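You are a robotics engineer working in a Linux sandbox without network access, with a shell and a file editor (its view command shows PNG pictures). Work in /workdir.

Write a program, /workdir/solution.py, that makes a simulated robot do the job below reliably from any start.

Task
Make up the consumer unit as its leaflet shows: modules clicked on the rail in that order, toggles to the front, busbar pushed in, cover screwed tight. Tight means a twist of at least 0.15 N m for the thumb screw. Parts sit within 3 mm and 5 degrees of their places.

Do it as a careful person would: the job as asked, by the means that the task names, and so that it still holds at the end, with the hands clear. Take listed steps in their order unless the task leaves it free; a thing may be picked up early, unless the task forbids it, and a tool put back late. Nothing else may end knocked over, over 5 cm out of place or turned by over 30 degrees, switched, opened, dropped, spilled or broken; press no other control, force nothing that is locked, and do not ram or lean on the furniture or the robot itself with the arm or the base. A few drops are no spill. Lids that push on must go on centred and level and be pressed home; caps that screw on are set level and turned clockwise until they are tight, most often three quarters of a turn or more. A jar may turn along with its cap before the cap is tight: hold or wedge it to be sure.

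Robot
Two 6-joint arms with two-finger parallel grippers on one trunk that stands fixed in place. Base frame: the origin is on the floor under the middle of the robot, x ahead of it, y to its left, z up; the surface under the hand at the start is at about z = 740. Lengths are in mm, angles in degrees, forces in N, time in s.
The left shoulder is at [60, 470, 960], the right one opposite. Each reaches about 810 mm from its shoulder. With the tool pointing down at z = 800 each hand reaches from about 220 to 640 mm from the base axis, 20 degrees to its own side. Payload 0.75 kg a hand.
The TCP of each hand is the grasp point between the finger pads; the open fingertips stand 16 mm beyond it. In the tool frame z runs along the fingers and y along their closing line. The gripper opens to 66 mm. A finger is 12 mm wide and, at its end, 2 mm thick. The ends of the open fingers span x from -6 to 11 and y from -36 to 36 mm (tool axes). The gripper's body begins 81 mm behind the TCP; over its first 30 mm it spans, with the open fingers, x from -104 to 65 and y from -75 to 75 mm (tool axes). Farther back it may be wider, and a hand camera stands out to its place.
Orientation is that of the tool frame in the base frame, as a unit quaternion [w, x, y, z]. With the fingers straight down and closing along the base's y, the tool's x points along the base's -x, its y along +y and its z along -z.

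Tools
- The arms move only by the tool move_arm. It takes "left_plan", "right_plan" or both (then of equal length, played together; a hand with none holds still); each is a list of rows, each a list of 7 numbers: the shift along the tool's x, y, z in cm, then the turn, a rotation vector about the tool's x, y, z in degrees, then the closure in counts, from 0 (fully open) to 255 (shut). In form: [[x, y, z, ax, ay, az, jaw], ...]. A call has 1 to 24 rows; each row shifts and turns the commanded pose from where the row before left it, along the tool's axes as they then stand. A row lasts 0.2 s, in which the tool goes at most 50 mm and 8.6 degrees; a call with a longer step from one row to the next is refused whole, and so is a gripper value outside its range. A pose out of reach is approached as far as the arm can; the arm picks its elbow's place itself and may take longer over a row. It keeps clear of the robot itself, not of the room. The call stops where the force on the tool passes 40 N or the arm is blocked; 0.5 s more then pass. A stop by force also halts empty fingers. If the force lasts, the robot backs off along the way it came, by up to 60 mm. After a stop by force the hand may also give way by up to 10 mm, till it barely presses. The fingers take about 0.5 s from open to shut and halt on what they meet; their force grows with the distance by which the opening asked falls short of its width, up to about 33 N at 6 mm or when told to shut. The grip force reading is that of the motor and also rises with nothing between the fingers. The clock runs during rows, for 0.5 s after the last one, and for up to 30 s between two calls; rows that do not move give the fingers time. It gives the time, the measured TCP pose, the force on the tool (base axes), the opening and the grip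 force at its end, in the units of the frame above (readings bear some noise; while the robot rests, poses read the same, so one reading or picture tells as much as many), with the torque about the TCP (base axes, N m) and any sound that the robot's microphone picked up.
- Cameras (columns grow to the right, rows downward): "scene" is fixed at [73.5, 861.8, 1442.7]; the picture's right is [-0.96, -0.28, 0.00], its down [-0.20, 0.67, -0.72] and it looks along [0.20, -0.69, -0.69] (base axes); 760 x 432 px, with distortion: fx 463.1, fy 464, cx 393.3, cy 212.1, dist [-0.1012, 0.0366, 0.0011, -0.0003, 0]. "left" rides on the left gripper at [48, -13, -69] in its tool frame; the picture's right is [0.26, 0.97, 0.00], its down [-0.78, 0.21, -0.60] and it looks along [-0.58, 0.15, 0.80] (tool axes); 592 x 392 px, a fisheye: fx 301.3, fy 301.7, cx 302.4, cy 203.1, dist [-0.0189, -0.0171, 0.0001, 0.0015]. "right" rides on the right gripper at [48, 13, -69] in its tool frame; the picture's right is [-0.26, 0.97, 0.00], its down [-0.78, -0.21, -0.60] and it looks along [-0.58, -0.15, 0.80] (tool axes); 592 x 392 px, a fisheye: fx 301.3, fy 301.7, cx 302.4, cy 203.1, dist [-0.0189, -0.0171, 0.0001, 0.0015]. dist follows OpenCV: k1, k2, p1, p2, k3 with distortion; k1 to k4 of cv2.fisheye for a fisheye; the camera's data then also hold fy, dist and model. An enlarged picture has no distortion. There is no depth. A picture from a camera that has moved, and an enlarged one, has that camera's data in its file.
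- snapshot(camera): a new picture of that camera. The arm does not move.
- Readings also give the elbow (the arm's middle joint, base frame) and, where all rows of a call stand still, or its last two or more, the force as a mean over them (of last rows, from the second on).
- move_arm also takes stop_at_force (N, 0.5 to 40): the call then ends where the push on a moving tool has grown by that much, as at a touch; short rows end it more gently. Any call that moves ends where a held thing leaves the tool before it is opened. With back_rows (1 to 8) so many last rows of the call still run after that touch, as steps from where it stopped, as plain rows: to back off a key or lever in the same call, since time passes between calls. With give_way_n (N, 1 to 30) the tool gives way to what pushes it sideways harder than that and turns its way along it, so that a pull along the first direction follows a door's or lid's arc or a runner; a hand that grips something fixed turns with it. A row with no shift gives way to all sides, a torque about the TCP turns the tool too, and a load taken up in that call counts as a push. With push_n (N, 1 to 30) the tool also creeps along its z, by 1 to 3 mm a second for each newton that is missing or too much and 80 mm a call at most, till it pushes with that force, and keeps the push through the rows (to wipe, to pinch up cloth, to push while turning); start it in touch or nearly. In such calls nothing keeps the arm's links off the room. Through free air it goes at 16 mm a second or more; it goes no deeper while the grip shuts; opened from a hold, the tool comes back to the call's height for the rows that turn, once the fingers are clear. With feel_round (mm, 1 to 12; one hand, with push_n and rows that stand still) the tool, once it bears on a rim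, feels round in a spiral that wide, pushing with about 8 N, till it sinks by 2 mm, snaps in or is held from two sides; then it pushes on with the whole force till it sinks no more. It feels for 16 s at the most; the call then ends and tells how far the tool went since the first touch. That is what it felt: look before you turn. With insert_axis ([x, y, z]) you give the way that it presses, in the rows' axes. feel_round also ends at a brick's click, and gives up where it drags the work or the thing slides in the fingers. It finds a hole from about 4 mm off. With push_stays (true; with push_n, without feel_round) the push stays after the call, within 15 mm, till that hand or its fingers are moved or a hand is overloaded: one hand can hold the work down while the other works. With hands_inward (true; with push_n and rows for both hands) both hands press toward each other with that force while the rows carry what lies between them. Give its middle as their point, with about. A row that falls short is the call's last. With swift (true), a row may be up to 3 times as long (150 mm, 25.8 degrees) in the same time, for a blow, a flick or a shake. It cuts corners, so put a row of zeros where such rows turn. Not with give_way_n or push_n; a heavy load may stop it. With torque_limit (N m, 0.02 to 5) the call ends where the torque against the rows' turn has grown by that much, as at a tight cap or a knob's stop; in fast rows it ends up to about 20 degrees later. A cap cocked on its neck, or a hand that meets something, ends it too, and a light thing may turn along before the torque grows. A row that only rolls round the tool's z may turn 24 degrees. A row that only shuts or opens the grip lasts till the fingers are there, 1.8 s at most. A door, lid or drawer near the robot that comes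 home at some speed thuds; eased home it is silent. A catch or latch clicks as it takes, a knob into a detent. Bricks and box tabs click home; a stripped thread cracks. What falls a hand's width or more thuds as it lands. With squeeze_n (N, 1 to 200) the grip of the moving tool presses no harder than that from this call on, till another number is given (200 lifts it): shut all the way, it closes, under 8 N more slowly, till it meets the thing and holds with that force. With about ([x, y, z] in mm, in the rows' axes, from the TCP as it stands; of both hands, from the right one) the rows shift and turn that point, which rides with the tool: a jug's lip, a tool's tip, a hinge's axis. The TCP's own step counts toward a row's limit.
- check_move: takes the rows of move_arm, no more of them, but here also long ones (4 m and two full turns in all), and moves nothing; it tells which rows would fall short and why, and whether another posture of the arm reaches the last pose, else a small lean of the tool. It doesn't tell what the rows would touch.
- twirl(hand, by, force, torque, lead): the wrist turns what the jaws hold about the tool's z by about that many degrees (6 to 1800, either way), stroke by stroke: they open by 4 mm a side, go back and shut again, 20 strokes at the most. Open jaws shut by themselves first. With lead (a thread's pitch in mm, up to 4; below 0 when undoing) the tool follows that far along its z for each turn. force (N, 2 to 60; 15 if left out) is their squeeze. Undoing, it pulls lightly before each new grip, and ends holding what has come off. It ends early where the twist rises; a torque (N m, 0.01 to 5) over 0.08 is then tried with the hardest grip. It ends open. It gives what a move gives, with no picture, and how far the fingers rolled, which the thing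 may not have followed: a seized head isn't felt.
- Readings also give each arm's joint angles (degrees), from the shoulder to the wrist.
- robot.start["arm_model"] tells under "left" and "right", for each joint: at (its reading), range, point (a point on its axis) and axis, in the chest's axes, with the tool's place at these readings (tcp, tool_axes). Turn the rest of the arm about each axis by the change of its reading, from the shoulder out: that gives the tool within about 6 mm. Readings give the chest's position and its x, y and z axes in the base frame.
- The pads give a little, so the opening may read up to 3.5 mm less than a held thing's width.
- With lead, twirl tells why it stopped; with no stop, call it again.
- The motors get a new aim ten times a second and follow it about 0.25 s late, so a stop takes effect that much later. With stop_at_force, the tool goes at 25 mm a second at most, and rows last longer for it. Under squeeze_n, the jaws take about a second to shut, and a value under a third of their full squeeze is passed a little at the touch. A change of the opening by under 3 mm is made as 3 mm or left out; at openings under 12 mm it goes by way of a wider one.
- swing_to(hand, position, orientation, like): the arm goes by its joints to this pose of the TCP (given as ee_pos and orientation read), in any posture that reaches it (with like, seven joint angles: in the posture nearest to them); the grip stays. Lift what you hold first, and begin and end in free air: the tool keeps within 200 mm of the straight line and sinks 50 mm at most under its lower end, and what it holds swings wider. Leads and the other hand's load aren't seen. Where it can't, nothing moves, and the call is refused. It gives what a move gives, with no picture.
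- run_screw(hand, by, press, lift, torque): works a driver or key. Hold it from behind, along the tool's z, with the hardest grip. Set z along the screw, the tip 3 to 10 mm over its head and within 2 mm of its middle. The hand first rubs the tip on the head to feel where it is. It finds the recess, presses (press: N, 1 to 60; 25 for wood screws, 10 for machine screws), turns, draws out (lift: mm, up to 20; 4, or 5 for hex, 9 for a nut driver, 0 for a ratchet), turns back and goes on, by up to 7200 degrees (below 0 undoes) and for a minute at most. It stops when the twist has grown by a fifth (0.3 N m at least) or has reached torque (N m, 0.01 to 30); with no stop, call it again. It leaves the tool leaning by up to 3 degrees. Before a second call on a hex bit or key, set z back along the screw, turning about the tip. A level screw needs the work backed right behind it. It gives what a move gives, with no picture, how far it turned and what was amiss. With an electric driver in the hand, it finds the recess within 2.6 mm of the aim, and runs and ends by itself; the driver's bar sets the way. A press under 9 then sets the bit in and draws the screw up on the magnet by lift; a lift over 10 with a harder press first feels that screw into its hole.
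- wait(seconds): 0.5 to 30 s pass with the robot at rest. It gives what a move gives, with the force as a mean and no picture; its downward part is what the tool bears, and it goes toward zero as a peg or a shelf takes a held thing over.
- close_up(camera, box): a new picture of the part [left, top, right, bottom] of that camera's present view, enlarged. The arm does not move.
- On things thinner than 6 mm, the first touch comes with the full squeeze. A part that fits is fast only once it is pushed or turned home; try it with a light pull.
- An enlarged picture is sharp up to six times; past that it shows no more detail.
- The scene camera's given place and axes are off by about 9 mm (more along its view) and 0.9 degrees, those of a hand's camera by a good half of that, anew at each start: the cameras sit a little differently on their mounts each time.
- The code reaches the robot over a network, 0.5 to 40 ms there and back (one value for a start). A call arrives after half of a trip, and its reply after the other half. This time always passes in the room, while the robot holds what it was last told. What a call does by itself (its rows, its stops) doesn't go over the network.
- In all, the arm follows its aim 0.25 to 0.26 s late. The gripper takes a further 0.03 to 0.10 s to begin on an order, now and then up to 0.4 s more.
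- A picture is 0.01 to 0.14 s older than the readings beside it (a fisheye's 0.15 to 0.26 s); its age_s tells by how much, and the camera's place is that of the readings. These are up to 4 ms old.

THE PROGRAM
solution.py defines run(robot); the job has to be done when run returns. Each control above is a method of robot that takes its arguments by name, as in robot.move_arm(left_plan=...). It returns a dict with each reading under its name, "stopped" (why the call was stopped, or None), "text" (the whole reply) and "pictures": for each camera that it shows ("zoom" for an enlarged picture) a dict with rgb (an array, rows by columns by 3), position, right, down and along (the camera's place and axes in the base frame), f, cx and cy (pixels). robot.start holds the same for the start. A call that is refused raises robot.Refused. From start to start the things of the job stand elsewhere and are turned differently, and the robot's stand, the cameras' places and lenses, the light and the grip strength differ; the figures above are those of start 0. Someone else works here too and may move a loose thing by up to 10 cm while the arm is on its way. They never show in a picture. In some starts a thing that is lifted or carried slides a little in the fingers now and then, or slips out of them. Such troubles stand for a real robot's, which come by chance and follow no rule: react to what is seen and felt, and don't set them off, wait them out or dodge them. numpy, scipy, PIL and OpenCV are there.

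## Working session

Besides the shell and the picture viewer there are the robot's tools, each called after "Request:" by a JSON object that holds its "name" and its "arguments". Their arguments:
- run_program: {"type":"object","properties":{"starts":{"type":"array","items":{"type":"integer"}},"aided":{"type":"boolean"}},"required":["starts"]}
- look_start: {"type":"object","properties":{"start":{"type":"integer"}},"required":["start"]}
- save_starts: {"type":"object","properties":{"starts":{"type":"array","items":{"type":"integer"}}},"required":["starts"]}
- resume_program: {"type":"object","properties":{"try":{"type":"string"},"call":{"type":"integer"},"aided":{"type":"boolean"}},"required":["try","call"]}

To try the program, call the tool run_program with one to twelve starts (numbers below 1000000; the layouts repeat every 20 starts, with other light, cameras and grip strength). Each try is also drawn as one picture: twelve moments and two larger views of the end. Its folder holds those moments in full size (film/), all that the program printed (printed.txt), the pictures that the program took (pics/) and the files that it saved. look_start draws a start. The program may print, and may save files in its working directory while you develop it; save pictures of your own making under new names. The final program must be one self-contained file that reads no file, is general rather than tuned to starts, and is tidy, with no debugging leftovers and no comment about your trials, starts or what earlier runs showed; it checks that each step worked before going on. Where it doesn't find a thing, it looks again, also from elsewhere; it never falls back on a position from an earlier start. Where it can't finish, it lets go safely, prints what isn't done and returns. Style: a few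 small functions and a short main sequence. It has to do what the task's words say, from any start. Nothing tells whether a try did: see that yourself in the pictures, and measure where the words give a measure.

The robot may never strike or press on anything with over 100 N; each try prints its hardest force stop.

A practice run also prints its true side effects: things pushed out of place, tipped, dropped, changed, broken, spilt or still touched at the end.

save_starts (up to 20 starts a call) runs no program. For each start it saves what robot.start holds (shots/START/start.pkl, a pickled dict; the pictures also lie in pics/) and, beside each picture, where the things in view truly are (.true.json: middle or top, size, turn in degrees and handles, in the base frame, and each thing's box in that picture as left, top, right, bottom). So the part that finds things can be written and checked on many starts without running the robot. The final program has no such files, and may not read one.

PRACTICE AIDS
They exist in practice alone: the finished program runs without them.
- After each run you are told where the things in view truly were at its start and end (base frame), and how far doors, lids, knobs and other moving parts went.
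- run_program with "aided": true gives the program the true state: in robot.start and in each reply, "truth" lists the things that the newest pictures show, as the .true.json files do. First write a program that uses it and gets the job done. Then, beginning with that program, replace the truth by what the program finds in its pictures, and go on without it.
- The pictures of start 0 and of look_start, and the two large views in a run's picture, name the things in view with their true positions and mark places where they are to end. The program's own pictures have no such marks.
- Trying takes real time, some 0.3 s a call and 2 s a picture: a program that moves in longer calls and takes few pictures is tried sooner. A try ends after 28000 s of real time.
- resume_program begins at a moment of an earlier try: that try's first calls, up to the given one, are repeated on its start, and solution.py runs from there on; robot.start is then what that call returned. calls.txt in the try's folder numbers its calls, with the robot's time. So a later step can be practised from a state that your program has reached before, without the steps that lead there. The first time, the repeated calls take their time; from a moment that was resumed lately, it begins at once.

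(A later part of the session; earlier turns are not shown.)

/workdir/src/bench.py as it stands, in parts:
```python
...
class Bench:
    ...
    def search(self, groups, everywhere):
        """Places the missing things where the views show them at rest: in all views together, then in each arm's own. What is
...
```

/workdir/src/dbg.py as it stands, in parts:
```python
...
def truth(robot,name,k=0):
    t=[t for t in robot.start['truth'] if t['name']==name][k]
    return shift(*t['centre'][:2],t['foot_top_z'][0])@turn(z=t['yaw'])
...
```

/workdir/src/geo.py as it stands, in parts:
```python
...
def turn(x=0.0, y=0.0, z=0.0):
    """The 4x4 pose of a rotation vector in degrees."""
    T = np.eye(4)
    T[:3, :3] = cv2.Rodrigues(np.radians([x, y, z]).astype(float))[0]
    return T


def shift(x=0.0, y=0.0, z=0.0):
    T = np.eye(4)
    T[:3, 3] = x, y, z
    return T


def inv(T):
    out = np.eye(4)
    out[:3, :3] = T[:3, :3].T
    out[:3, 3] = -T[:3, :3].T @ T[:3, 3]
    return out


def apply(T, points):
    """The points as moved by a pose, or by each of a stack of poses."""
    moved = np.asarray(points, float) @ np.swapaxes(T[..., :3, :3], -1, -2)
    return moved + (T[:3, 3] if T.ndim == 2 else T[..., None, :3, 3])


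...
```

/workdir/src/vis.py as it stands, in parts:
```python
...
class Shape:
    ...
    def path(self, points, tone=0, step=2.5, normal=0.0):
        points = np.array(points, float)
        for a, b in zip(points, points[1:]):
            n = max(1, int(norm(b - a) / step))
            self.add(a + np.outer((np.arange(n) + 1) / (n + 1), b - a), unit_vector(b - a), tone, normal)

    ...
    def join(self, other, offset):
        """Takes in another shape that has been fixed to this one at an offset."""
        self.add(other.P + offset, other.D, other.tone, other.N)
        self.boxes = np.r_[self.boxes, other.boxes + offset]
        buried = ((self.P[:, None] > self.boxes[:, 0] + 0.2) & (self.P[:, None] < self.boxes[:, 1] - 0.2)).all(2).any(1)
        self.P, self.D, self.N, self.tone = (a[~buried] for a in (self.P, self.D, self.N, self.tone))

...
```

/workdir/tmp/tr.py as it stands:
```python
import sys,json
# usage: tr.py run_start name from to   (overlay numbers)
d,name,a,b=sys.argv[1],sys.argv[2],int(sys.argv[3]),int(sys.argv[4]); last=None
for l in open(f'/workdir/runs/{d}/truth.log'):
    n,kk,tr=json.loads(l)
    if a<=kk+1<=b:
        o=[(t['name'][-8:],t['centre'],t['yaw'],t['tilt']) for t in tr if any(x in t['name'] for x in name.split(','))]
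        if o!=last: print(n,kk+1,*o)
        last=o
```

View /workdir/runs/039_start73/film.png

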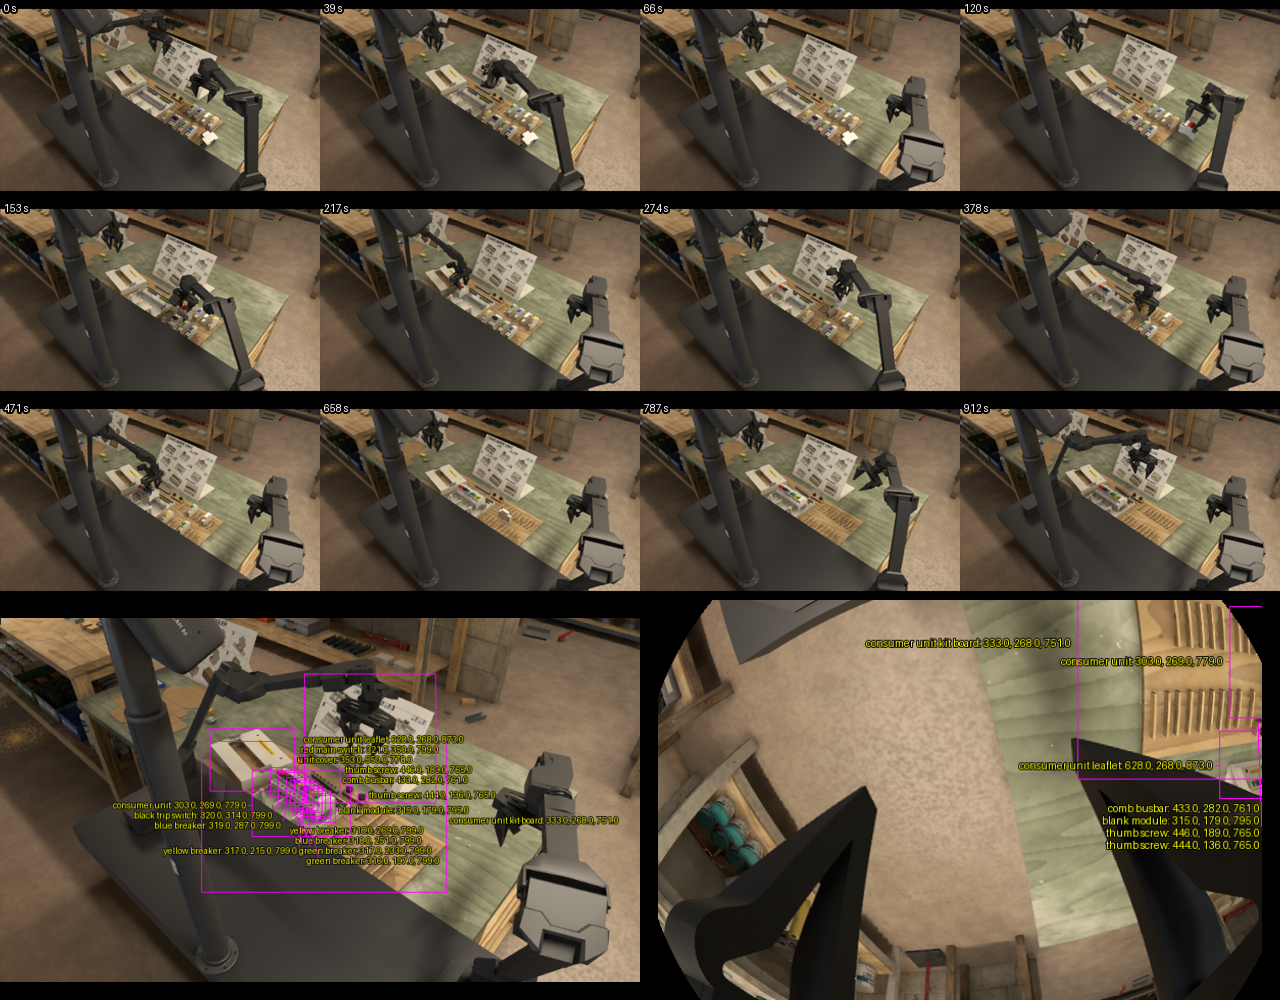

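```bash
cd /workdir/runs; python3 ../tmp/tr.py 039_start73 busbar 100 200; tail -1 039_start73/truth.log | python3 -c "
import sys,json
for t in json.loads(sys.stdin.read())[2]:
    if 'busbar' in t['name']: print(t)"; grep -n "left the tool" -B3 -A6 039_start73/calls.log | tail -12 | cut -c1-220; ls 039_start73/pics | wc -l; grep -c close_up 039_start73/calls.txt; grep -n close_up 039_start73/calls.txt | awk '{print NR, $0}' | sed -n '112,150p' | cut -c1-100
```

```text
391 100 ('b busbar', [454.0, 294.0, 756.0], -92.0, 0)
418 106 ('b busbar', [433.0, 282.0, 761.0], -98.0, 90)
{'name': 'comb busbar', 'centre': [433.0, 282.0, 761.0], 'size': [130.0, 24.0, 14.0], 'yaw': -98.0, 'tilt': 90, 'foot_top_z': [749.0, 773.0]}
251-338 588.9 move_arm {'left_plan': 5} [263.8, 5.6, 831.5] F [-0.7, 2.3, 5.0] M [0.15, 0.23, -0.21] w 61.6 0.0 
--
307-410 712.6 move_arm {'left_plan': 5} [444.8, 286.0, 773.1] F [-6.5, 2.3, 4.7] M [0.16, 0.28, -0.03] w 41.7 0.0 
308-411 713.5 move_arm {'left_plan': 2} [448.8, 284.6, 770.9] F [-14.3, 5.3, 3.2] M [-0.02, 0.05, 0.0] w 41.7 0.1 
309-412 715.1 move_arm {'left_plan': 3} [449.3, 284.6, 770.9] F [-5.7, 2.4, 3.8] M [0.06, 0.3, 0.06] w 12.9 30.0 
310:413 717.7 move_arm {'left_plan': 9} [448.8, 285.1, 867.7] F [0.1, 1.0, -0.1] M [-0.06, -0.03, 0.0] w 0.0 23.5 {'stopped': 'stopped in row 8 (left hand): the held thing left the tool; the commanded pose is now the mea
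311-414 718.6 move_arm {'left_plan': 2} [448.5, 285.1, 867.8] F [5.2, -2.4, -1.8] M [0.03, 0.16, 0.01] w 0.0 23.7 
312-415 719.6 move_arm {'left_plan': 2} [449.2, 284.8, 867.8] F [3.8, -1.6, -2.9] M [-0.1, -0.3, 0.0] w 0.0 23.8 
313-416 721.4 move_arm {'left_plan': 3} [449.1, 284.8, 867.9] F [-0.4, 0.5, -0.5] M [-0.13, -0.08, -0.01] w 41.3 0.0 
314-417 722.7 move_arm {'left_plan': 4} [448.4, 284.7, 897.8] F [0.0, 0.7, -8.1] M [-0.12, -0.29, -0.03] w 41.3 0.1 
315-419 737.0 move_arm {'left_plan': 2} [450.3, 283.6, 902.5] F [10.9, -5.4, 2.5] M [0.2, 0.27, -0.02] w 41.3 0.1 
316-420 737.9 move_arm {'left_plan': 2} [449.7, 283.3, 902.4] F [6.1, -2.5, -2.1] M [0.08, 0.04, -0.01] w 41.3 0.2 
262
128
112 439:439 763.2 s close_up
113 449:449 797.0 s close_up
114 451:451 799.2 s close_up
115 453:453 801.4 s close_up
116 456:456 807.8 s close_up
117 458:458 809.8 s close_up
118 460:460 811.9 s close_up
119 462:462 814.3 s close_up
120 464:464 816.3 s close_up
121 474:474 852.5 s close_up
122 476:476 854.9 s close_up
123 478:478 858.1 s close_up
124 480:480 860.2 s close_up
125 482:482 862.3 s close_up
126 485:485 869.1 s close_up
127 487:487 871.1 s close_up
128 489:489 873.1 s close_up
```

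```bash
cd /workdir/runs/039_start73; grep -n close_up calls.txt | awk '{print NR, $0}' | sed -n '100,112p' | cut -c1-100; ls pics | grep zoom.png | sed -n '101,112p' | tr '\n' ' '; python3 - <<'E'
import glob,cv2,numpy as np
f=sorted(glob.glob('pics/*_zoom.png'))
ims=[cv2.imread(f[i]) for i in (101,102,103)]
print([i.shape for i in ims])
H=max(i.shape[0] for i in ims)
cv2.imwrite('/workdir/tmp/a.png',np.hstack([np.pad(i,((0,H-i.shape[0]),(0,0),(0,0))) for i in ims]))
E
```

```text
100 391:391 678.8 s close_up
101 394:394 682.3 s close_up
102 407:407 708.0 s close_up
103 409:409 711.0 s close_up
104 418:418 722.8 s close_up
105 424:424 743.2 s close_up
106 426:426 745.1 s close_up
107 428:428 747.5 s close_up
108 430:430 749.5 s close_up
109 432:432 752.5 s close_up
110 435:435 759.4 s close_up
111 437:437 761.2 s close_up
112 439:439 763.2 s close_up
440_zoom.png 454_zoom.png 456_zoom.png 465_zoom.png 472_zoom.png 474_zoom.png 476_zoom.png 478_zoom.png 480_zoom.png 483_zoom.png 485_zoom.png 487_zoom.png [(592, 592, 3), (592, 592, 3), (592, 592, 3)]
```

View /workdir/tmp/a.png

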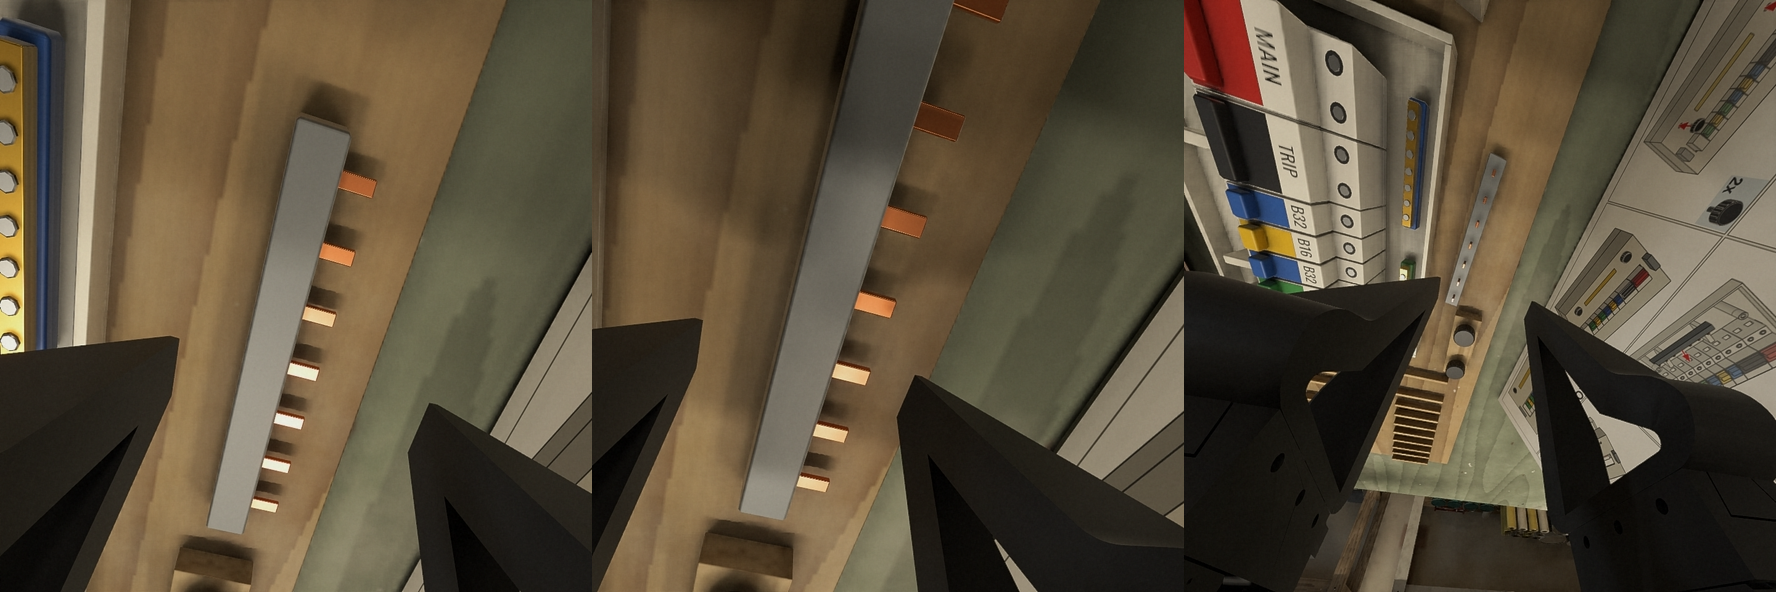

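```bash
cd /workdir/runs; cat > ../tmp/tw.py <<'E'
import sys,re,glob,json,numpy as np
np.set_printoptions(precision=2,suppress=True,linewidth=200)
for d in sorted(glob.glob(sys.argv[1]+'_start*')):
    L=[l for l in open(d+'/calls.log')]; back=[];fwd=[];fin=[];cur=[];gf=[]
    for i,l in enumerate(L):
        m=re.search(r"left_plan': (\d+)(.*?)\} \[.*M \[(.*?)\] w (\S+) (\S+)",l)
        if not m: continue
        mz=float(m.group(3).split(',')[2]); w=float(m.group(4))
        if 'torque_limit' in l: fwd.append(mz); gf.append(float(m.group(5)))
        elif int(m.group(1))==11 and 32<w<36: back.append(mz)
        if int(m.group(1))==3 and fwd and 19<w<24 and ('torque_limit' in L[i-1] or cur): cur.append(mz)
        else:
            if cur and np.mean(cur[1:])>.19: fin.append(np.array(cur))
            cur=[]
    if fwd: print(d[-2:],'grip %.1f'%np.median(gf),'back %.3f sd %.3f'%(np.mean(back),np.std(back)),'fwd %.3f sd %.3f'%(np.median(fwd),np.std([f for f in fwd if f<.19])),*fin)
E
python3 ../tmp/tw.py 039; cat > ../tmp/pl.py <<'E'
import sys,re,glob,json,numpy as np
sys.path.insert(0,'/workdir/src')
from geo import *
np.set_printoptions(precision=1,suppress=True,linewidth=200)
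def judge(tr):
    u=[t for t in tr if t['name']=='consumer unit'][0]
    mods=[t for t in tr if any(k in t['name'] for k in('switch','breaker','module'))]
    P=np.array([t['centre'][:2] for t in mods]); d=np.linalg.svd(P-P.mean(0))[2][0]; d=d*np.sign(-d[1]); yaw=np.degrees(np.arctan2(d[1],d[0]))
    U=shift(*u['centre'][:2],749)@turn(z=yaw); at=lambda t:apply(inv(U),t['centre'])
    mods.sort(key=lambda t:at(t)[0]); X=[-81,-45,-18,0,18,36,54,72,90]
    e=np.array([at(t)[:2]-[x,15] for t,x in zip(mods,X)])
    g=lambda n:[t for t in tr if n in t['name']]
    return ''.join(t['name'][0] if 'black' not in t['name'] and 'blank' not in t['name'] else 'k' if 'black' in t['name'] else '_' for t in mods),'mod mean',e.mean(0),'max',np.abs(e).max(0),'bar',at(g('busbar')[0])-[18,-28.3,37],'cover',at(g('cover')[0])-[0,0,51],'screws',[at(t).round() for t in g('screw')]
if __name__=='__main__':
  for d in sorted(glob.glob(sys.argv[1]+'_start*')):
    tr={}
    for l in open(d+'/truth.log').read().strip().split('\n')[-6:]:
        T=json.loads(l)[2]
        if len(T)>=len(tr): tr=T
    try: print(d[-2:],*judge(tr))
    except Exception as e: print(d,e)
E
python3 ../tmp/pl.py 039
```

```text
40 grip 32.8 back -0.051 sd 0.023 fwd 0.100 sd 0.139 [0.4  0.47 0.43 0.22 0.4 ] [0.3  0.23 0.37 0.36 0.24]
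41 grip 33.0 back -0.046 sd 0.061 fwd 0.075 sd 0.115 [0.38 0.42 0.29 0.39 0.42] [0.41 0.38 0.35 0.4  0.31]
43 grip 31.1 back -0.018 sd 0.043 fwd 0.080 sd 0.095 [0.24 0.34 0.29 0.35 0.26] [0.26 0.19 0.36 0.27 0.21]
44 grip 33.1 back -0.075 sd 0.045 fwd 0.070 sd 0.071 [0.31 0.23 0.29 0.35 0.36] [0.25 0.21 0.37 0.39 0.31]
46 grip 23.9 back -0.036 sd 0.049 fwd 0.090 sd 0.092 [0.19 0.27 0.41 0.33 0.19] [0.21 0.18 0.32 0.31 0.26]
50 grip 29.9 back -0.019 sd 0.049 fwd 0.070 sd 0.103 [0.22 0.25 0.31 0.33 0.24] [0.28 0.23 0.3  0.17 0.29]
51 grip 22.9 back -0.052 sd 0.049 fwd 0.020 sd 0.095 [0.24 0.29 0.24 0.34 0.23] [0.25 0.18 0.39 0.24 0.2 ]
54 grip 26.9 back -0.083 sd 0.051 fwd 0.085 sd 0.101 [0.2  0.22 0.47 0.21 0.22] [0.32 0.27 0.35 0.34 0.13]
55 grip 27.9 back -0.040 sd 0.052 fwd 0.060 sd 0.115 [0.18 0.29 0.27 0.21 0.43] [0.33 0.36 0.3  0.37 0.4 ]
58 grip 32.9 back -0.034 sd 0.047 fwd 0.095 sd 0.117 [0.26 0.3  0.34 0.44 0.4 ] [0.28 0.29 0.46 0.46 0.39]
69 grip 30.9 back -0.089 sd 0.043 fwd 0.105 sd 0.087 [0.26 0.15 0.35 0.33 0.13] [0.14 0.16 0.27 0.3  0.2 ]
40 rkbybgyg_ mod mean [-0.4 -0.3] max [0.4 0.5] bar [ 0.8 -0.2  0. ] cover [2.  1.1 0. ] screws [array([ 85., -73.,  65.]), array([-85., -72.,  65.])]
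41 rkbybgyg_ mod mean [-0.1 -0.3] max [0.1 0.7] bar [ 1.2 -0.5  0. ] cover [-1.  1.  0.] screws [array([-85., -73.,  65.]), array([ 85., -72.,  65.])]
43 rkbybgyg_ mod mean [-0.1  0.3] max [0.1 0.7] bar [-0.8  0.4  0. ] cover [1. 1. 0.] screws [array([-86., -72.,  65.]), array([ 84., -71.,  65.])]
44 rkbybgyg_ mod mean [0.4 0.2] max [0.4 0.6] bar [-1.7 -0.1  0. ] cover [2.  0.9 0. ] screws [array([ 85., -72.,  65.]), array([-85., -72.,  65.])]
46 rkbybgyg_ mod mean [0.8 0.4] max [0.8 1.4] bar [-0.6  0.6  0. ] cover [ 2. -1.  0.] screws [array([ 85., -72.,  65.]), array([-85., -71.,  65.])]
50 rkbybgyg_ mod mean [-0.2  0.1] max [0.2 0.5] bar [ 0.4 -0.5  0. ] cover [2. 1. 0.] screws [array([-85., -72.,  65.]), array([ 85., -72.,  65.])]
51 rkbybgyg_ mod mean [-0.2 -0.3] max [0.2 0.7] bar [-0.6 -0.4  0. ] cover [-2. -0.  0.] screws [array([-85., -72.,  65.]), array([ 85., -72.,  65.])]
54 rkbybgyg_ mod mean [ 0.1 -0.4] max [0.1 0.9] bar [1.8 0.2 0. ] cover [ 1. -2.  0.] screws [array([ 85., -72.,  65.]), array([-85., -72.,  65.])]
55 rkbybgyg_ mod mean [0.2 0.1] max [0.2 0.5] bar [0.7 0.1 0. ] cover [2. 1. 0.] screws [array([-86., -72.,  65.]), array([ 84., -72.,  65.])]
58 rkbybgyg_ mod mean [-0.4 -0.3] max [0.4 0.5] bar [ 1.8 -0.2  0. ] cover [1. 1. 0.] screws [array([-85., -72.,  65.]), array([ 85., -73.,  65.])]
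69 rkbybgyg_ mod mean [0.3 0.2] max [0.4 0.6] bar [2.3 0.2 0. ] cover [-2.   0.9  0. ] screws [array([-85., -72.,  65.]), array([ 85., -72.,  65.])]
73 rkbybgyg_ mod mean [-0.5  0.4] max [0.6 0.8] bar [-35.4 157.8 -25. ] cover [-282.5   40.5  -22. ] screws [array([ 75., 146.,  16.]), array([128., 145.,  16.])]
```

```bash
cd /workdir/runs; for s in 039_start*; do echo "== $s"; awk '/STEP 11/,/STEP 12/' $s/dev.log | grep -E "^( off| bear| cover)" | tail -6 | cut -c1-100;  grep " bore" $s/dev.log | cut -c1-50 | tr '\n' ' '; echo; grep -E "^ (bar|push)" $s/dev.log | cut -c1-70; done
```

```text
== 039_start40
 bear 0 [ 0  0 12] [ 1.    0.2  14.09  0.31 -0.44 -0.02] [1.1, -1.2, 3.0] snap 886.2
 bear 0 [ 0  0 12] [-0.47 -1.22 12.44  0.22 -0.24  0.  ] [-5.8, 3.7, -1.9] snap 889.0
 bear 0 [0 0 6] [-0.57 -1.27  6.26 -0.05 -0.03 -0.01] [-7.5, 4.7, 1.3] snap 890.9
 off [-0.5  -1.12  6.99  0.11  0.14  0.14]
 bear 2 [ 0  0 -2] [ 1.21  0.59  1.04 -0.09 -0.42  0.13] [1.5, -1.6, 15.6] snap 896.8
 cover [ 0.84 -0.5  -0.87 -0.66 -0.06  0.01]
 bore [-0.2  0. ] [-0.6 -0.4] 5.0669227 140  bore [0. 0.] [-1.6 -0.8] 5.707457 151 
 bar [  1.4  -17.18   1.06   0.59   0.1    0.27]
 push 2 -4 0.0 reached -4.8 [-5.9, 8.7, 4.1]
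 push 8 0 0.0 reached -3.3 [-14.4, 8.4, 5.0]
 bar [ 0.51 -0.58 -1.15 -0.53 -1.31 -0.41]
== 039_start41
 off [ 0.19  1.43 23.66  0.42  0.05  0.19]
 bear 0 [ 0  0 12] [ 0.8   1.29 12.91 -0.03 -0.01 -0.06] [-0.4, -0.1, 2.3] snap 805.4
 bear 0 [0 0 6] [ 0.77  1.9   8.34  0.09 -0.   -0.02] [1.8, -1.0, 3.4] snap 807.3
 off [-0.03  1.41  8.24  0.11  0.11  0.1 ]
 bear 2 [ 0  0 -2] [ 1.5   1.21  2.68  0.22 -0.38 -0.09] [1.2, -1.2, 22.5] snap 812.8
 cover [-2.49 -0.46 -1.45 -0.24  0.14 -0.01]
 bore [0.  0.2] [ 0.6 -0.8] 4.825317 135  bore [-0.2  0.2] [ 1.2 -1.4] 5.9400005 146 
 bar [  1.14 -19.33   0.98   0.37   0.02  -0.44]
 push 2 -4 0.0 reached -4.3 [-7.5, 8.2, 2.0]
 push 8 0 0.0 reached -0.5 [-15.2, 7.4, 3.7]
 bar [19.97 -0.16 -0.18 -0.7  -0.1   0.15]
== 039_start43
 bear 0 [ 0  0 12] [ 0.82  2.29 14.61  0.56 -0.45  0.22] [0.4, -1.0, 1.8] snap 586.7
 bear 0 [ 0  0 12] [ 0.97  1.15 13.87  0.34 -0.45  0.34] [-9.1, 7.3, -1.6] snap 589.6
 bear 0 [0 0 6] [ 0.89  1.6   7.79  0.32 -0.45  0.19] [0.0, -0.1, 2.6] snap 591.7
 off [ 1.99  0.96  7.65  0.33 -0.76  0.17]
 bear 2 [ 0  0 -2] [ 0.97  0.34 -0.14 -0.02  0.01  0.01] [1.9, -0.5, 4.4] snap 599.9
 cover [ 0.23 -0.07 -1.74  0.03  0.22 -0.19]
 bore [0. 0.] [-1.  -0.2] 6.5662894 118  bore [-0.2  0. ] [-0.6 -0.8] 5.4069414 129 
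 bar [ -0.38 -17.61   0.76   0.95   0.19   0.13]
 push 2 -4 0.0 reached -3.6 [-6.6, 4.6, 3.0]
 push 8 0 0.0 reached -0.3 [-13.8, 2.9, 5.5]
 bar [19.19 -0.26  0.44 -0.55 -1.05 -0.06]
== 039_start44
 off [ 0.   -0.05 23.84 -0.28  0.06 -0.14]
 bear 0 [ 0  0 12] [ 0.3  -0.19 12.7   0.12 -0.1   0.2 ] [2.5, -0.2, 3.2] snap 949.1
 bear 0 [0 0 6] [-0.05 -1.69  6.41 -0.   -0.08 -0.16] [1.0, -0.8, 3.5] snap 951.0
 off [-0.53 -2.27  5.82 -0.12  0.   -0.01]
 bear 2 [ 0  0 -2] [ 0.36 -0.67  1.16 -0.16 -0.2   0.02] [-1.0, 1.6, 17.7] snap 957.8
 cover [-0.08 -1.53 -0.66 -0.72 -0.13  0.11]
 bore [-0.2  0. ] [-1.2 -0.8] 3.5642312 163  bore [-0.2  0. ] [-0.8 -0.4] 6.1343474 176 
 bar [ 18.58 -18.72   0.35  -0.54  -1.26  -6.38]
 bar [ -2.98 -20.54   0.58   0.38  -0.6   -0.42]
 bar [ -2.46 -19.27   0.54   0.75   0.14   0.3 ]
 push 2 -4 0.0 reached -2.2 [-3.2, 4.9, 3.1]
 push 8 0 0.0 reached -1.2 [-11.6, 2.6, 5.2]
 bar [-1.69 -0.24  0.31 -0.54  0.95  0.22]
== 039_start46
 off [ 1.18  1.63 24.19  0.43  0.32  0.5 ]
 bear 0 [ 0  0 12] [-0.07  1.53 12.18 -0.11  0.18  0.27] [0.7, -0.3, 3.8] snap 995.7
 bear 0 [0 0 6] [ 0.38  2.28  7.28 -0.01  0.17  0.2 ] [2.0, -1.3, 3.9] snap 997.6
 off [-0.09  1.05  6.31 -0.55  0.03  0.09]
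 bear 2 [ 0  0 -2] [ 1.18 -1.39  1.36 -0.39 -0.34  0.1 ] [4.2, -3.0, 5.3] snap 1004.9
 cover [ 0.08 -3.26 -1.62 -0.43  0.04  0.24]
 bore [-0.4  0.2] [-1.2  0.6] 7.0763125 151  bore [-0.2  0. ] [-1.   1.2] 7.2161446 162 
 bar [ -0.47 -18.32   0.72   0.57   0.26  -0.82]
 push 2 -4 0.0 reached -1.8 [-3.8, 6.8, 3.7]
 push 8 0 0.0 reached -1.2 [-13.0, 8.7, 3.2]
 bar [-0.95 -0.34  0.06  0.53 -0.87 -0.44]
== 039_start50
 off [ 0.5  -0.27 23.72  0.09 -0.03 -0.34]
 bear 0 [ 0  0 12] [ 0.04  0.59 11.96  0.05  0.04 -0.05] [3.6, -2.4, 1.8] snap 891.8
 bear 0 [0 0 6] [ 0.29  1.21  7.31  0.26 -0.1   0.05] [2.7, -2.0, 2.7] snap 893.7
 off [-0.96  0.96  6.83  0.67  0.16  0.54]
 bear 2 [ 0  0 -2] [ 0.19  0.84  0.02 -0.01 -0.05  0.05] [1.4, 1.7, 12.0] snap 900.5
 cover [ 0.05 -0.65 -1.54 -0.3  -0.06 -0.02]
 bore [-0.4  0. ] [-1.  -0.2] 6.859273 144  bore [0.2 0.2] [-1.4 -1.4] 3.5846083 155 
 bar [  0.81 -19.55   1.29  -0.3    0.64  -0.21]
 push 2 -4 0.0 reached -2.8 [-5.5, 9.8, 3.0]
 push 8 0 0.0 reached 0.3 [-14.2, 13.0, 3.8]
 bar [ 0.87 -0.25  0.63 -0.77  0.72  0.2 ]
== 039_start51
 bear 0 [ 0  0 12] [ 1.05  1.54 14.71  0.78 -0.27 -0.23] [1.7, -1.2, 3.9] snap 964.2
 bear 0 [ 0  0 12] [ 0.87  0.36 13.87  0.69 -0.23 -0.17] [-9.9, 6.3, -1.7] snap 967.8
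 bear 0 [0 0 6] [ 0.55  0.88  8.18  0.68  0.02 -0.41] [-7.4, 4.0, 1.2] snap 969.7
 off [-1.38  0.88  3.75  0.82  1.92 -0.24]
 bear 2 [ 0  0 -2] [ 0.64  0.86  2.68  0.16 -0.29 -0.22] [-4.2, 4.5, 18.9] snap 976.9
 cover [-4.23 -0.83 -0.91 -0.82 -0.17 -0.2 ]
 bore [0. 0.] [ 2.8 -0.2] 4.3444242 153  bore [0.  0.2] [ 2.  -0.8] 4.4377284 166 
 bar [ -0.58 -16.53   0.95   0.25   0.26   1.02]
 push 2 -4 0.0 reached -2.7 [-5.7, 10.4, 2.7]
 push 8 0 0.0 reached -2.1 [-14.3, 4.8, 4.9]
 bar [-0.8  -0.69 -0.92 -0.17 -1.34 -0.59]
== 039_start54
 off [-0.84 -0.39 23.72  0.48  0.79 -0.2 ]
 bear 0 [ 0  0 12] [-0.72 -0.95 10.94 -0.05  0.25 -0.12] [-3.1, 2.4, -0.8] snap 827.5
 bear 0 [0 0 6] [-0.08  0.19  5.54 -0.07  0.11 -0.14] [-0.6, -0.4, 2.8] snap 829.3
 off [-1.04 -0.64  5.04 -0.55 -0.11  0.1 ]
 bear 2 [ 0  0 -2] [-0.07 -1.44 -0.77 -0.12 -0.03  0.04] [-1.5, 1.1, 8.7] snap 835.4
 cover [-0.68 -3.57 -1.77 -0.7  -0.22  0.09]
 bore [0. 0.] [-1.  1.] 6.1917915 136  bore [0. 0.] [-1.2  1.2] 7.7833595 147 
 bar [  1.22 -19.06   0.85   0.49   0.05   0.25]
 push 2 -4 0.0 reached -1.3 [-1.5, 1.0, 3.2]
 push 8 0 0.0 reached -0.2 [-13.8, 7.9, 3.0]
 bar [ 0.59 -0.27 -0.67 -0.65 -2.18 -0.14]
== 039_start55
 off [ 0.34  2.47 25.38  0.37 -0.08  0.22]
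 bear 0 [ 0  0 12] [-0.35 -0.29 10.81 -0.07  0.25  0.1 ] [2.3, 0.3, 3.4] snap 629.3
 bear 0 [0 0 6] [-0.19 -0.25  4.74  0.04  0.26  0.06] [2.2, -0.7, 2.0] snap 631.0
 off [-0.65 -2.44  4.03 -0.13  0.32  0.33]
 bear 2 [ 0  0 -2] [ 0.29  0.16  1.78 -0.06 -0.11 -0.1 ] [-0.1, 1.0, 18.2] snap 637.6
 cover [ 0.92 -2.35  0.01 -0.61  0.19 -0.31]
 bore [-0.2  0. ] [-2.4 -2. ] 4.278154 128  bore [ 0.  -0.2] [-0.8 -0.6] 6.6987367 139 
 bar [ -3.67 -18.77   3.67  -0.92  -6.06  -4.49]
 bar [  0.9  -18.49   1.06   0.46  -0.37  -0.55]
 push 2 -4 0.0 reached -3.0 [-5.5, 2.3, 4.5]
 push 8 0 0.0 reached -0.9 [-16.4, 3.4, 3.4]
 bar [21.82 -0.16  0.41 -0.85  0.02  0.24]
== 039_start58
 off [ 0.46  0.62 24.22  0.1   0.25  0.05]
 bear 0 [ 0  0 12] [-0.92  0.76 11.88  0.09  0.1   0.  ] [2.5, -0.3, 3.2] snap 915.6
 bear 0 [0 0 6] [-0.55  1.02  4.65  0.09  0.1   0.25] [2.9, -0.6, 3.6] snap 917.6
 off [-2.35 -0.02  3.47 -0.15  0.32  0.71]
 bear 2 [ 0  0 -2] [ 1.28  0.67  2.24  0.51 -0.28 -0.31] [1.0, -1.9, 4.9] snap 925.9
 cover [ 0.42 -1.   -1.83 -0.46 -0.12 -0.12]
 bore [-0.4  0. ] [-0.8 -0.4] 4.4996085 143  bore [0. 0.] [-0.4 -1. ] 4.642779 160 
 bar [  1.93 -19.81   1.18  -0.05   0.21  -0.69]
 push 2 -4 0.0 reached -1.6 [-6.2, 11.1, 2.7]
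 push 8 0 0.0 reached 0.1 [-15.3, 12.0, 2.7]
 bar [ 2.15 -0.43 -0.85 -0.66  1.82  0.07]
== 039_start69
 bear 0 [ 0  0 12] [ 0.77  0.74 15.39  0.45 -0.07  0.07] [0.6, 0.4, 2.1] snap 822.5
 bear 0 [ 0  0 12] [ 0.57  0.5  13.84  0.52 -0.13  0.08] [-11.5, 11.1, -1.6] snap 824.9
 bear 0 [0 0 6] [ 1.71  1.91 10.08  0.83 -0.3   0.26] [0.2, 0.1, 2.3] snap 827.1
 off [ 3.65  1.14 10.81  0.89 -0.52  0.34]
 bear 2 [ 0  0 -2] [-0.33  0.48  0.55 -0.06 -0.06 -0.09] [4.4, -2.6, 10.5] snap 834.8
 cover [-2.   -0.61 -0.95 -0.12  0.14 -0.18]
 bore [0. 0.] [2.2 0.2] 6.3207264 138  bore [0. 0.] [ 2.2 -0.4] 5.442401 149 
 bar [  1.78 -20.09   0.92   0.48   0.33  -0.04]
 push 2 -4 0.0 reached -1.9 [-7.2, 6.5, 3.5]
 push 8 0 0.0 reached -0.4 [-16.7, 6.7, 4.3]
 bar [ 1.67 -0.4  -0.75 -0.68  0.24 -0.08]
== 039_start73
```

```bash
cd /workdir/runs; for s in 44 55; do awk '/STEP 10/,/STEP 11/' 039_start$s/dev.log | cut -c1-130; python3 ../tmp/tr.py 039_start$s "busbar,consumer unit" $(awk '/STEP 10/,/STEP 11/' 039_start$s/dev.log | grep refind | head -1 | awk '{print $NF}') $(awk '/STEP 10/,/STEP 11/' 039_start$s/dev.log | grep refind | tail -1 | awk '{print $NF}') | cut -c1-130; done
```

```text
STEP 10 push the busbar in
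TAKE busbar left [444.03 204.85 745.97  -0.    -0.   -88.97] tool z [ 0. -0. -1.] (13.5, 42, 0.0, True) t 738.1
  refind busbar 0.93 [-2.69  0.29 -1.32  0.03 -0.52 -0.13] 107
  refine busbar 0.92 [0.3  0.13 2.12 0.31 1.32 0.07] 108
  settled [-0.28  0.33 -1.12 -0.08 -0.01 -0.03]
  held busbar 0.89 [ 0.25  0.12 -0.13 -1.2   0.08 -0.16] w 12.7 109
  grip vs plan [ 0.09  0.3  -1.24 -1.2  -0.19 -0.16]
  held busbar 0.88 [-0.18  0.15  0.28 -0.17 -0.22 -0.1 ] w 12.7 110
  refind unit 0.78 [ 0.17 -1.17  0.03  0.21  0.28 -0.01] 111
 off [-1.76  2.16 71.6   0.86 -0.29 -0.13]
  held busbar 0.85 [18.21 -0.16 -0.34  2.01 -0.84  0.47] w 12.7 112
  refind unit 0.76 [ 0.07 -0.81  0.85 -0.07 -0.01 -0.21] 113
 off [-17.75  -1.43  35.04  -1.96  -0.79  -0.14]
  held busbar 0.92 [-0.   -0.09 -0.04  0.15  0.2   0.01] w 12.7 114
  refind unit 0.80 [-1.03  0.93 -0.62 -0.02  0.1   0.15] 115
 off [-0.76 -0.59 12.17 -0.34  0.57 -0.22]
 bear 2 [0 0 0] [ 0.1  -0.66  1.8  -0.17 -0.27 -0.35] [-0.5, 0.4, 14.8] snap 774.9
  held busbar 0.90 [ 0.03 -0.02  0.19  0.16  0.33 -0.06] w 12.7 116
  refind unit 0.82 [ 0.6  -1.53  0.49 -0.22 -0.04 -0.01] 117
 off [-0.32 -0.58  0.84 -0.25  0.22 -0.19]
  refind unit 0.82 [-1.24  1.   -1.05  0.27 -0.14  0.15] 118
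  refind busbar 0.59 [  0.4  -19.13  -1.13  -1.34   0.03  -5.63] 119
 bar [ 18.58 -18.72   0.35  -0.54  -1.26  -6.38]
TAKE busbar left [246.24 134.32 777.34  -1.29   0.59 -95.38] tool z [-0.01 -0.02 -1.  ] (13.5, 19, 3.0, True) t 784.8
  refind busbar 0.74 [  1.73  -1.9   -3.44 -15.01  -1.57  -0.54] 120
  refine busbar 0.73 [ 0.08 -0.18  1.73  0.57 -0.17  0.59] 121
  settled [-0.75 -0.96 -0.7  -0.27 -0.22 -0.43]
  held busbar 0.85 [ 0.42  0.25  1.57 -0.26 -2.66 -0.53] w 12.7 122
  grip vs plan [ 0.91 -0.09  1.54 -0.26  2.6  -0.53]
  held busbar 0.88 [-0.16  0.21  0.13 -0.23 -0.84 -0.15] w 12.7 123
  refind unit 0.80 [0.88 0.72 0.09 0.08 0.14 0.11] 124
 off [ 0.42 -0.14 72.7   0.53 -1.08 -0.13]
  held busbar 0.82 [ 0.1  -0.1  -0.98  0.24  0.05  0.03] w 12.7 125
  refind unit 0.81 [ 0.49 -1.23  0.89 -0.16  0.01 -0.26] 126
 off [-0.57 -1.52 35.04 -0.63  0.73  0.2 ]
  held busbar 0.87 [ 0.03 -0.14 -0.49  0.6  -1.24  0.48] w 12.7 127
  refind unit 0.84 [-0.62 -0.26 -0.16  0.06 -0.01  0.03] 128
 off [ 0.13 -0.34 12.47 -0.74 -1.2  -0.48]
 bear 2 [0 0 0] [-0.88 -0.84  0.81 -0.29  0.47 -0.01] [1.5, -3.0, 7.4] snap 827.2
  held busbar 0.88 [ 0.07 -0.18 -0.7   0.06 -1.38  0.33] w 12.7 129
  refind unit 0.83 [ 0.35 -0.21  0.29 -0.22 -0.09  0.12] 130
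 off [-0.13 -1.13  1.06 -0.42 -0.77 -0.4 ]
  refind unit 0.83 [-1.28  1.11 -2.02  0.33 -0.05 -0.02] 131
  refind busbar 0.89 [-0.71 -0.05 -2.08  0.22 -1.1  -0.07] 132
 bar [ -2.98 -20.54   0.58   0.38  -0.6   -0.42]
TAKE busbar left [243.86 155.95 776.63  -0.56  -0.38 -89.44] tool z [ 0.01 -0.01 -1.  ] (13.5, 19, 3.0, True) t 837.4
  refind busbar 0.88 [ 0.87  1.33 -0.24  0.11 -0.25 -0.01] 133
  refine busbar 0.89 [-0.06 -1.11  1.49 -0.45 -0.26  0.14] 134
  settled [ 0.58  0.55 -0.39  0.11  0.07 -0.18]
  held busbar 0.92 [-0.61  0.09 -1.22 -0.11  0.27 -0.44] w 12.7 135
  grip vs plan [ 0.05  0.14 -2.06  0.11  0.31 -0.44]
  held busbar 0.94 [-0.2  -0.01 -0.26  0.03 -0.29  0.07] w 12.7 136
  refind unit 0.80 [ 0.74  1.2   1.2  -0.21 -0.    0.08] 137
 off [ 1.61 -1.61 71.6   0.27  0.17 -0.06]
  held busbar 0.92 [ 0.18 -0.1  -0.1   0.05 -0.13  0.22] w 12.7 138
  refind unit 0.81 [ 0.5  -0.88  1.08  0.04 -0.1  -0.09] 139
 off [-0.3   0.83 35.14  0.05  0.33 -0.35]
  held busbar 0.90 [-0.15  0.04  0.66  0.29 -1.02  0.04] w 12.7 140
  refind unit 0.80 [-0.13 -0.09 -0.32 -0.08  0.1  -0.13] 141
 off [-0.72  0.22 11.91  0.34  1.22 -0.02]
 bear 2 [0 0 0] [-1.72  0.03  0.72 -0.09  0.4  -0.  ] [-3.2, 2.2, 11.5] snap 875.2
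  held busbar 0.89 [-0.1  -0.09 -0.85  0.21 -1.27  0.11] w 12.7 142
  refind unit 0.85 [ 0.05  0.17  0.19  0.33  0.05 -0.17] 143
 off [-0.89 -0.67  1.18  0.05  1.2   0.12]
  refind unit 0.82 [-0.62 -1.37 -0.1  -0.32 -0.09  0.33] 144
  refind busbar 0.89 [-1.17 -0.73 -0.75 -1.34 -0.85  0.57] 145
 bar [ -2.46 -19.27   0.54   0.75   0.14   0.3 ]
 push 2 -4 0.0 reached -2.2 [-3.2, 4.9, 3.1]
 push 8 0 0.0 reached -1.2 [-11.6, 2.6, 5.2]
  refind unit 0.83 [ 0.34 -0.34 -0.25  0.07 -0.06 -0.23] 146
  refind busbar 0.87 [ 1.25 -0.99  0.01  1.01  0.49 -0.01] 147
 bar [-1.69 -0.24  0.31 -0.54  0.95  0.22]
CHECKPOINT 11 call 492
STEP 11 put the cover on
411 107 ('mer unit', [298.0, 174.0, 779.0], -88.0, 0) ('b busbar', [447.0, 208.0, 756.0], -88.0, 0) (' leaflet', [620.0, 227.0, 87
413 108 ('mer unit', [298.0, 174.0, 779.0], -88.0, 0) ('b busbar', [447.0, 208.0, 756.0], -88.0, 0) ('it board', [328.0, 174.0, 75
418 109 ('mer unit', [298.0, 174.0, 779.0], -88.0, 0) ('b busbar', [447.0, 208.0, 857.0], -88.0, 0) ('it board', [328.0, 174.0, 75
420 110 ('mer unit', [298.0, 174.0, 779.0], -88.0, 0) ('b busbar', [254.0, 156.0, 857.0], -89.0, 1) ('it board', [328.0, 174.0, 75
422 112 ('mer unit', [298.0, 174.0, 779.0], -88.0, 0) ('b busbar', [251.0, 154.0, 820.0], -88.0, 1) ('it board', [328.0, 174.0, 75
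424 114 ('mer unit', [298.0, 174.0, 779.0], -88.0, 0) ('b busbar', [252.0, 137.0, 797.0], -88.0, 1) ('it board', [328.0, 174.0, 75
428 116 ('mer unit', [298.0, 174.0, 779.0], -88.0, 0) ('b busbar', [252.0, 136.0, 786.0], -88.0, 1) ('it board', [328.0, 174.0, 75
433 118 ('mer unit', [298.0, 174.0, 779.0], -88.0, 0) ('b busbar', [254.0, 135.0, 784.0], -96.0, 21) ('it board', [328.0, 174.0, 7
445 122 ('mer unit', [298.0, 174.0, 779.0], -88.0, 0) ('b busbar', [259.0, 136.0, 875.0], -95.0, 22) ('it board', [328.0, 174.0, 7
447 123 ('mer unit', [298.0, 174.0, 779.0], -88.0, 0) ('b busbar', [252.0, 156.0, 860.0], -89.0, 3) ('it board', [328.0, 174.0, 75
449 125 ('mer unit', [298.0, 174.0, 779.0], -88.0, 0) ('b busbar', [250.0, 157.0, 822.0], -89.0, 2) ('it board', [328.0, 174.0, 75
451 127 ('mer unit', [298.0, 174.0, 779.0], -88.0, 0) ('b busbar', [252.0, 156.0, 799.0], -89.0, 3) ('it board', [328.0, 174.0, 75
456 129 ('mer unit', [298.0, 174.0, 779.0], -88.0, 0) ('b busbar', [251.0, 156.0, 787.0], -88.0, 1) ('it board', [328.0, 174.0, 75
461 131 ('mer unit', [298.0, 174.0, 779.0], -88.0, 0) ('b busbar', [251.0, 157.0, 786.0], -88.0, 0) ('it board', [328.0, 174.0, 75
471 135 ('mer unit', [298.0, 174.0, 779.0], -88.0, 0) ('b busbar', [249.0, 156.0, 857.0], -88.0, 1) ('it board', [328.0, 174.0, 75
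473 136 ('mer unit', [298.0, 174.0, 779.0], -88.0, 0) ('b busbar', [251.0, 153.0, 857.0], -88.0, 1) ('it board', [328.0, 174.0, 75
475 138 ('mer unit', [298.0, 174.0, 779.0], -88.0, 0) ('b busbar', [253.0, 155.0, 820.0], -88.0, 1) ('it board', [328.0, 174.0, 75
477 140 ('mer unit', [298.0, 174.0, 779.0], -88.0, 0) ('b busbar', [252.0, 155.0, 798.0], -88.0, 1) ('it board', [328.0, 174.0, 75
480 142 ('mer unit', [298.0, 174.0, 779.0], -88.0, 0) ('b busbar', [252.0, 156.0, 786.0], -88.0, 1) ('it board', [328.0, 174.0, 75
486 144 ('mer unit', [299.0, 174.0, 779.0], -88.0, 0) ('b busbar', [252.0, 157.0, 786.0], -88.0, 0) ('it board', [328.0, 174.0, 75
492 146 ('mer unit', [299.0, 174.0, 779.0], -88.0, 0) ('b busbar', [271.0, 157.0, 786.0], -88.0, 0) ('it board', [328.0, 174.0, 75
STEP 10 push the busbar in
TAKE busbar left [450.67 394.21 749.46   0.41  -5.84 -89.27] tool z [ 0.1   0.01 -0.99] (13.5, 42, 0.0, True) t 470.1
  refind busbar 0.96 [-1.32 -1.14 -0.89  0.14  5.18 -0.07] 85
  refine busbar 0.90 [ 0.81  0.6   1.25  0.36  1.07 -0.1 ] 86
  settled [ 0.86  0.   -0.58  0.05 -0.09 -0.11]
  held busbar 0.86 [-1.08  0.09 -0.41 -0.81  0.07 -0.65] w 12.9 87
  grip vs plan [-0.67  0.11 -0.44 -0.81 -0.1  -0.65]
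  held busbar 0.85 [-0.15  0.08  0.67 -0.24 -0.17 -0.04] w 12.9 88
  refind unit 0.78 [-0.35 -0.23 -0.35  0.27  0.15 -0.11] 89
 off [-2.12  3.05 71.81  0.7   0.1   0.28]
  held busbar 0.82 [17.65 -0.09  3.49  1.88 -3.65  0.74] w 12.9 90
  refind unit 0.78 [ 0.54 -0.99  0.22  0.02 -0.01 -0.02] 91
 off [-16.95  -0.47  31.75  -1.94  -3.77  -0.37]
  held busbar 0.89 [ 0.04 -0.07  0.05  0.17  0.   -0.01] w 12.9 92
  refind unit 0.79 [-0.68 -0.12  0.13  0.14  0.06  0.07] 93
 off [-0.57 -0.32 12.51 -0.35 -0.23 -0.4 ]
 bear 2 [0 0 0] [-0.15 -0.3   1.38  0.15  0.1   0.17] [0.4, -1.1, 13.4] snap 508.3
  held busbar 0.89 [-0.01 -0.05 -0.02  0.21  0.24 -0.03] w 12.9 94
  refind unit 0.79 [ 0.62 -0.19  0.09 -0.07 -0.03  0.16] 95
 off [-0.27 -0.59  1.24 -0.11  0.49  0.02]
  refind unit 0.83 [-0.85  0.68 -1.63  0.02 -0.31  0.01] 96
  refind busbar 0.64 [ 0.34  3.74  1.07 -6.49  0.47 -4.6 ] 97
 bar [ -3.67 -18.77   3.67  -0.92  -6.06  -4.49]
TAKE busbar left [254.65 344.3  781.17  -5.81   0.82 -93.83] tool z [-0.01 -0.1  -0.99] (13.5, 19, 3.0, True) t 518.4
  refind busbar 0.72 [ -1.61 -21.86  -3.44  -8.06  -1.9   -0.34] 98
  refine busbar 0.73 [ 1.98  0.58 -1.43 -0.97  0.18  0.18] 99
  settled [ 0.96 -0.52  1.07 -0.2  -0.19  0.34]
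  held busbar 0.85 [-1.38  0.55  2.19 -0.6  -1.91 -0.79] w 12.9 100
  grip vs plan [ 0.28 -0.19  2.86 -0.6   1.59 -0.79]
  held busbar 0.87 [-0.01  0.01 -0.22 -0.55 -0.84 -0.06] w 12.9 101
  refind unit 0.80 [-0.73  0.84  0.94 -0.1   0.33 -0.02] 102
 off [-0.02 -0.03 71.53  0.88 -0.42  0.15]
  held busbar 0.84 [ 0.22 -0.05 -0.63  0.36  0.46  0.18] w 12.9 103
  refind unit 0.79 [ 0.87 -1.54  0.46  0.01  0.04 -0.09] 104
 off [-1.69 -0.98 34.19 -0.37  0.5  -0.05]
  held busbar 0.85 [-0.02 -0.09 -0.1   0.68 -0.49  0.24] w 12.9 105
  refind unit 0.79 [ 0.6  -0.   -0.07  0.01 -0.03 -0.07] 106
 off [ 0.6   1.78 12.83 -0.8  -0.56  0.24]
 bear 2 [0 0 0] [ 0.11 -0.08  1.52 -0.03 -0.08 -0.15] [0.1, -2.7, 9.7] snap 558.1
  held busbar 0.93 [ 0.13 -0.13 -1.07 -0.12 -1.75  0.34] w 12.9 107
  refind unit 0.81 [-0.24 -0.05 -0.1   0.05  0.03  0.03] 108
 off [-0.11  0.32  2.37  0.17 -1.84 -0.5 ]
  refind unit 0.83 [-0.61  1.04 -1.12  0.04 -0.33  0.23] 109
  refind busbar 0.86 [-0.12  1.09 -2.49  1.48 -0.69  0.27] 110
 bar [  0.9  -18.49   1.06   0.46  -0.37  -0.55]
 push 2 -4 0.0 reached -3.0 [-5.5, 2.3, 4.5]
 push 8 0 0.0 reached -0.9 [-16.4, 3.4, 3.4]
  refind unit 0.82 [ 0.72 -0.3   1.06 -0.12 -0.09  0.03] 111
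  refind busbar 0.79 [  1.69 -21.17   1.41  -0.11   0.76   0.27] 112
 bar [21.82 -0.16  0.41 -0.85  0.02  0.24]
CHECKPOINT 11 call 341
STEP 11 put the cover on
288 85 ('mer unit', [300.0, 361.0, 779.0], -90.0, 0) ('b busbar', [450.0, 391.0, 756.0], -90.0, 0) ('it board', [330.0, 360.0, 751
296 87 ('mer unit', [300.0, 361.0, 779.0], -90.0, 0) ('b busbar', [450.0, 392.0, 858.0], -89.0, 1) ('it board', [330.0, 360.0, 751
298 88 ('mer unit', [300.0, 361.0, 779.0], -90.0, 0) ('b busbar', [256.0, 345.0, 858.0], -90.0, 1) ('it board', [330.0, 360.0, 751
300 90 ('mer unit', [300.0, 361.0, 779.0], -90.0, 0) ('b busbar', [253.0, 342.0, 818.0], -90.0, 4) ('it board', [330.0, 360.0, 751
302 92 ('mer unit', [300.0, 361.0, 779.0], -90.0, 0) ('b busbar', [254.0, 324.0, 798.0], -90.0, 1) ('it board', [330.0, 360.0, 751
305 94 ('mer unit', [300.0, 361.0, 779.0], -90.0, 0) ('b busbar', [253.0, 324.0, 787.0], -90.0, 1) ('it board', [330.0, 360.0, 751
310 96 ('mer unit', [300.0, 361.0, 779.0], -90.0, 0) ('b busbar', [253.0, 326.0, 783.0], -95.0, 20) ('it board', [330.0, 360.0, 75
319 100 ('mer unit', [300.0, 361.0, 779.0], -90.0, 0) ('b busbar', [253.0, 326.0, 872.0], -95.0, 21) ('it board', [330.0, 360.0, 7
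321 101 ('mer unit', [300.0, 361.0, 779.0], -90.0, 0) ('b busbar', [253.0, 341.0, 859.0], -90.0, 3) ('it board', [330.0, 360.0, 75
323 103 ('mer unit', [300.0, 361.0, 779.0], -90.0, 0) ('b busbar', [252.0, 342.0, 821.0], -90.0, 3) ('it board', [330.0, 360.0, 75
325 105 ('mer unit', [300.0, 361.0, 779.0], -90.0, 0) ('b busbar', [255.0, 340.0, 800.0], -90.0, 4) ('it board', [330.0, 360.0, 75
329 107 ('mer unit', [300.0, 361.0, 779.0], -90.0, 0) ('b busbar', [254.0, 341.0, 788.0], -90.0, 2) ('it board', [330.0, 360.0, 75
334 109 ('mer unit', [300.0, 361.0, 779.0], -90.0, 0) ('b busbar', [254.0, 341.0, 786.0], -90.0, 0) ('it board', [330.0, 360.0, 75
341 111 ('mer unit', [300.0, 361.0, 779.0], -90.0, 0) ('b busbar', [272.0, 341.0, 786.0], -90.0, 0) ('it board', [330.0, 360.0, 75
```

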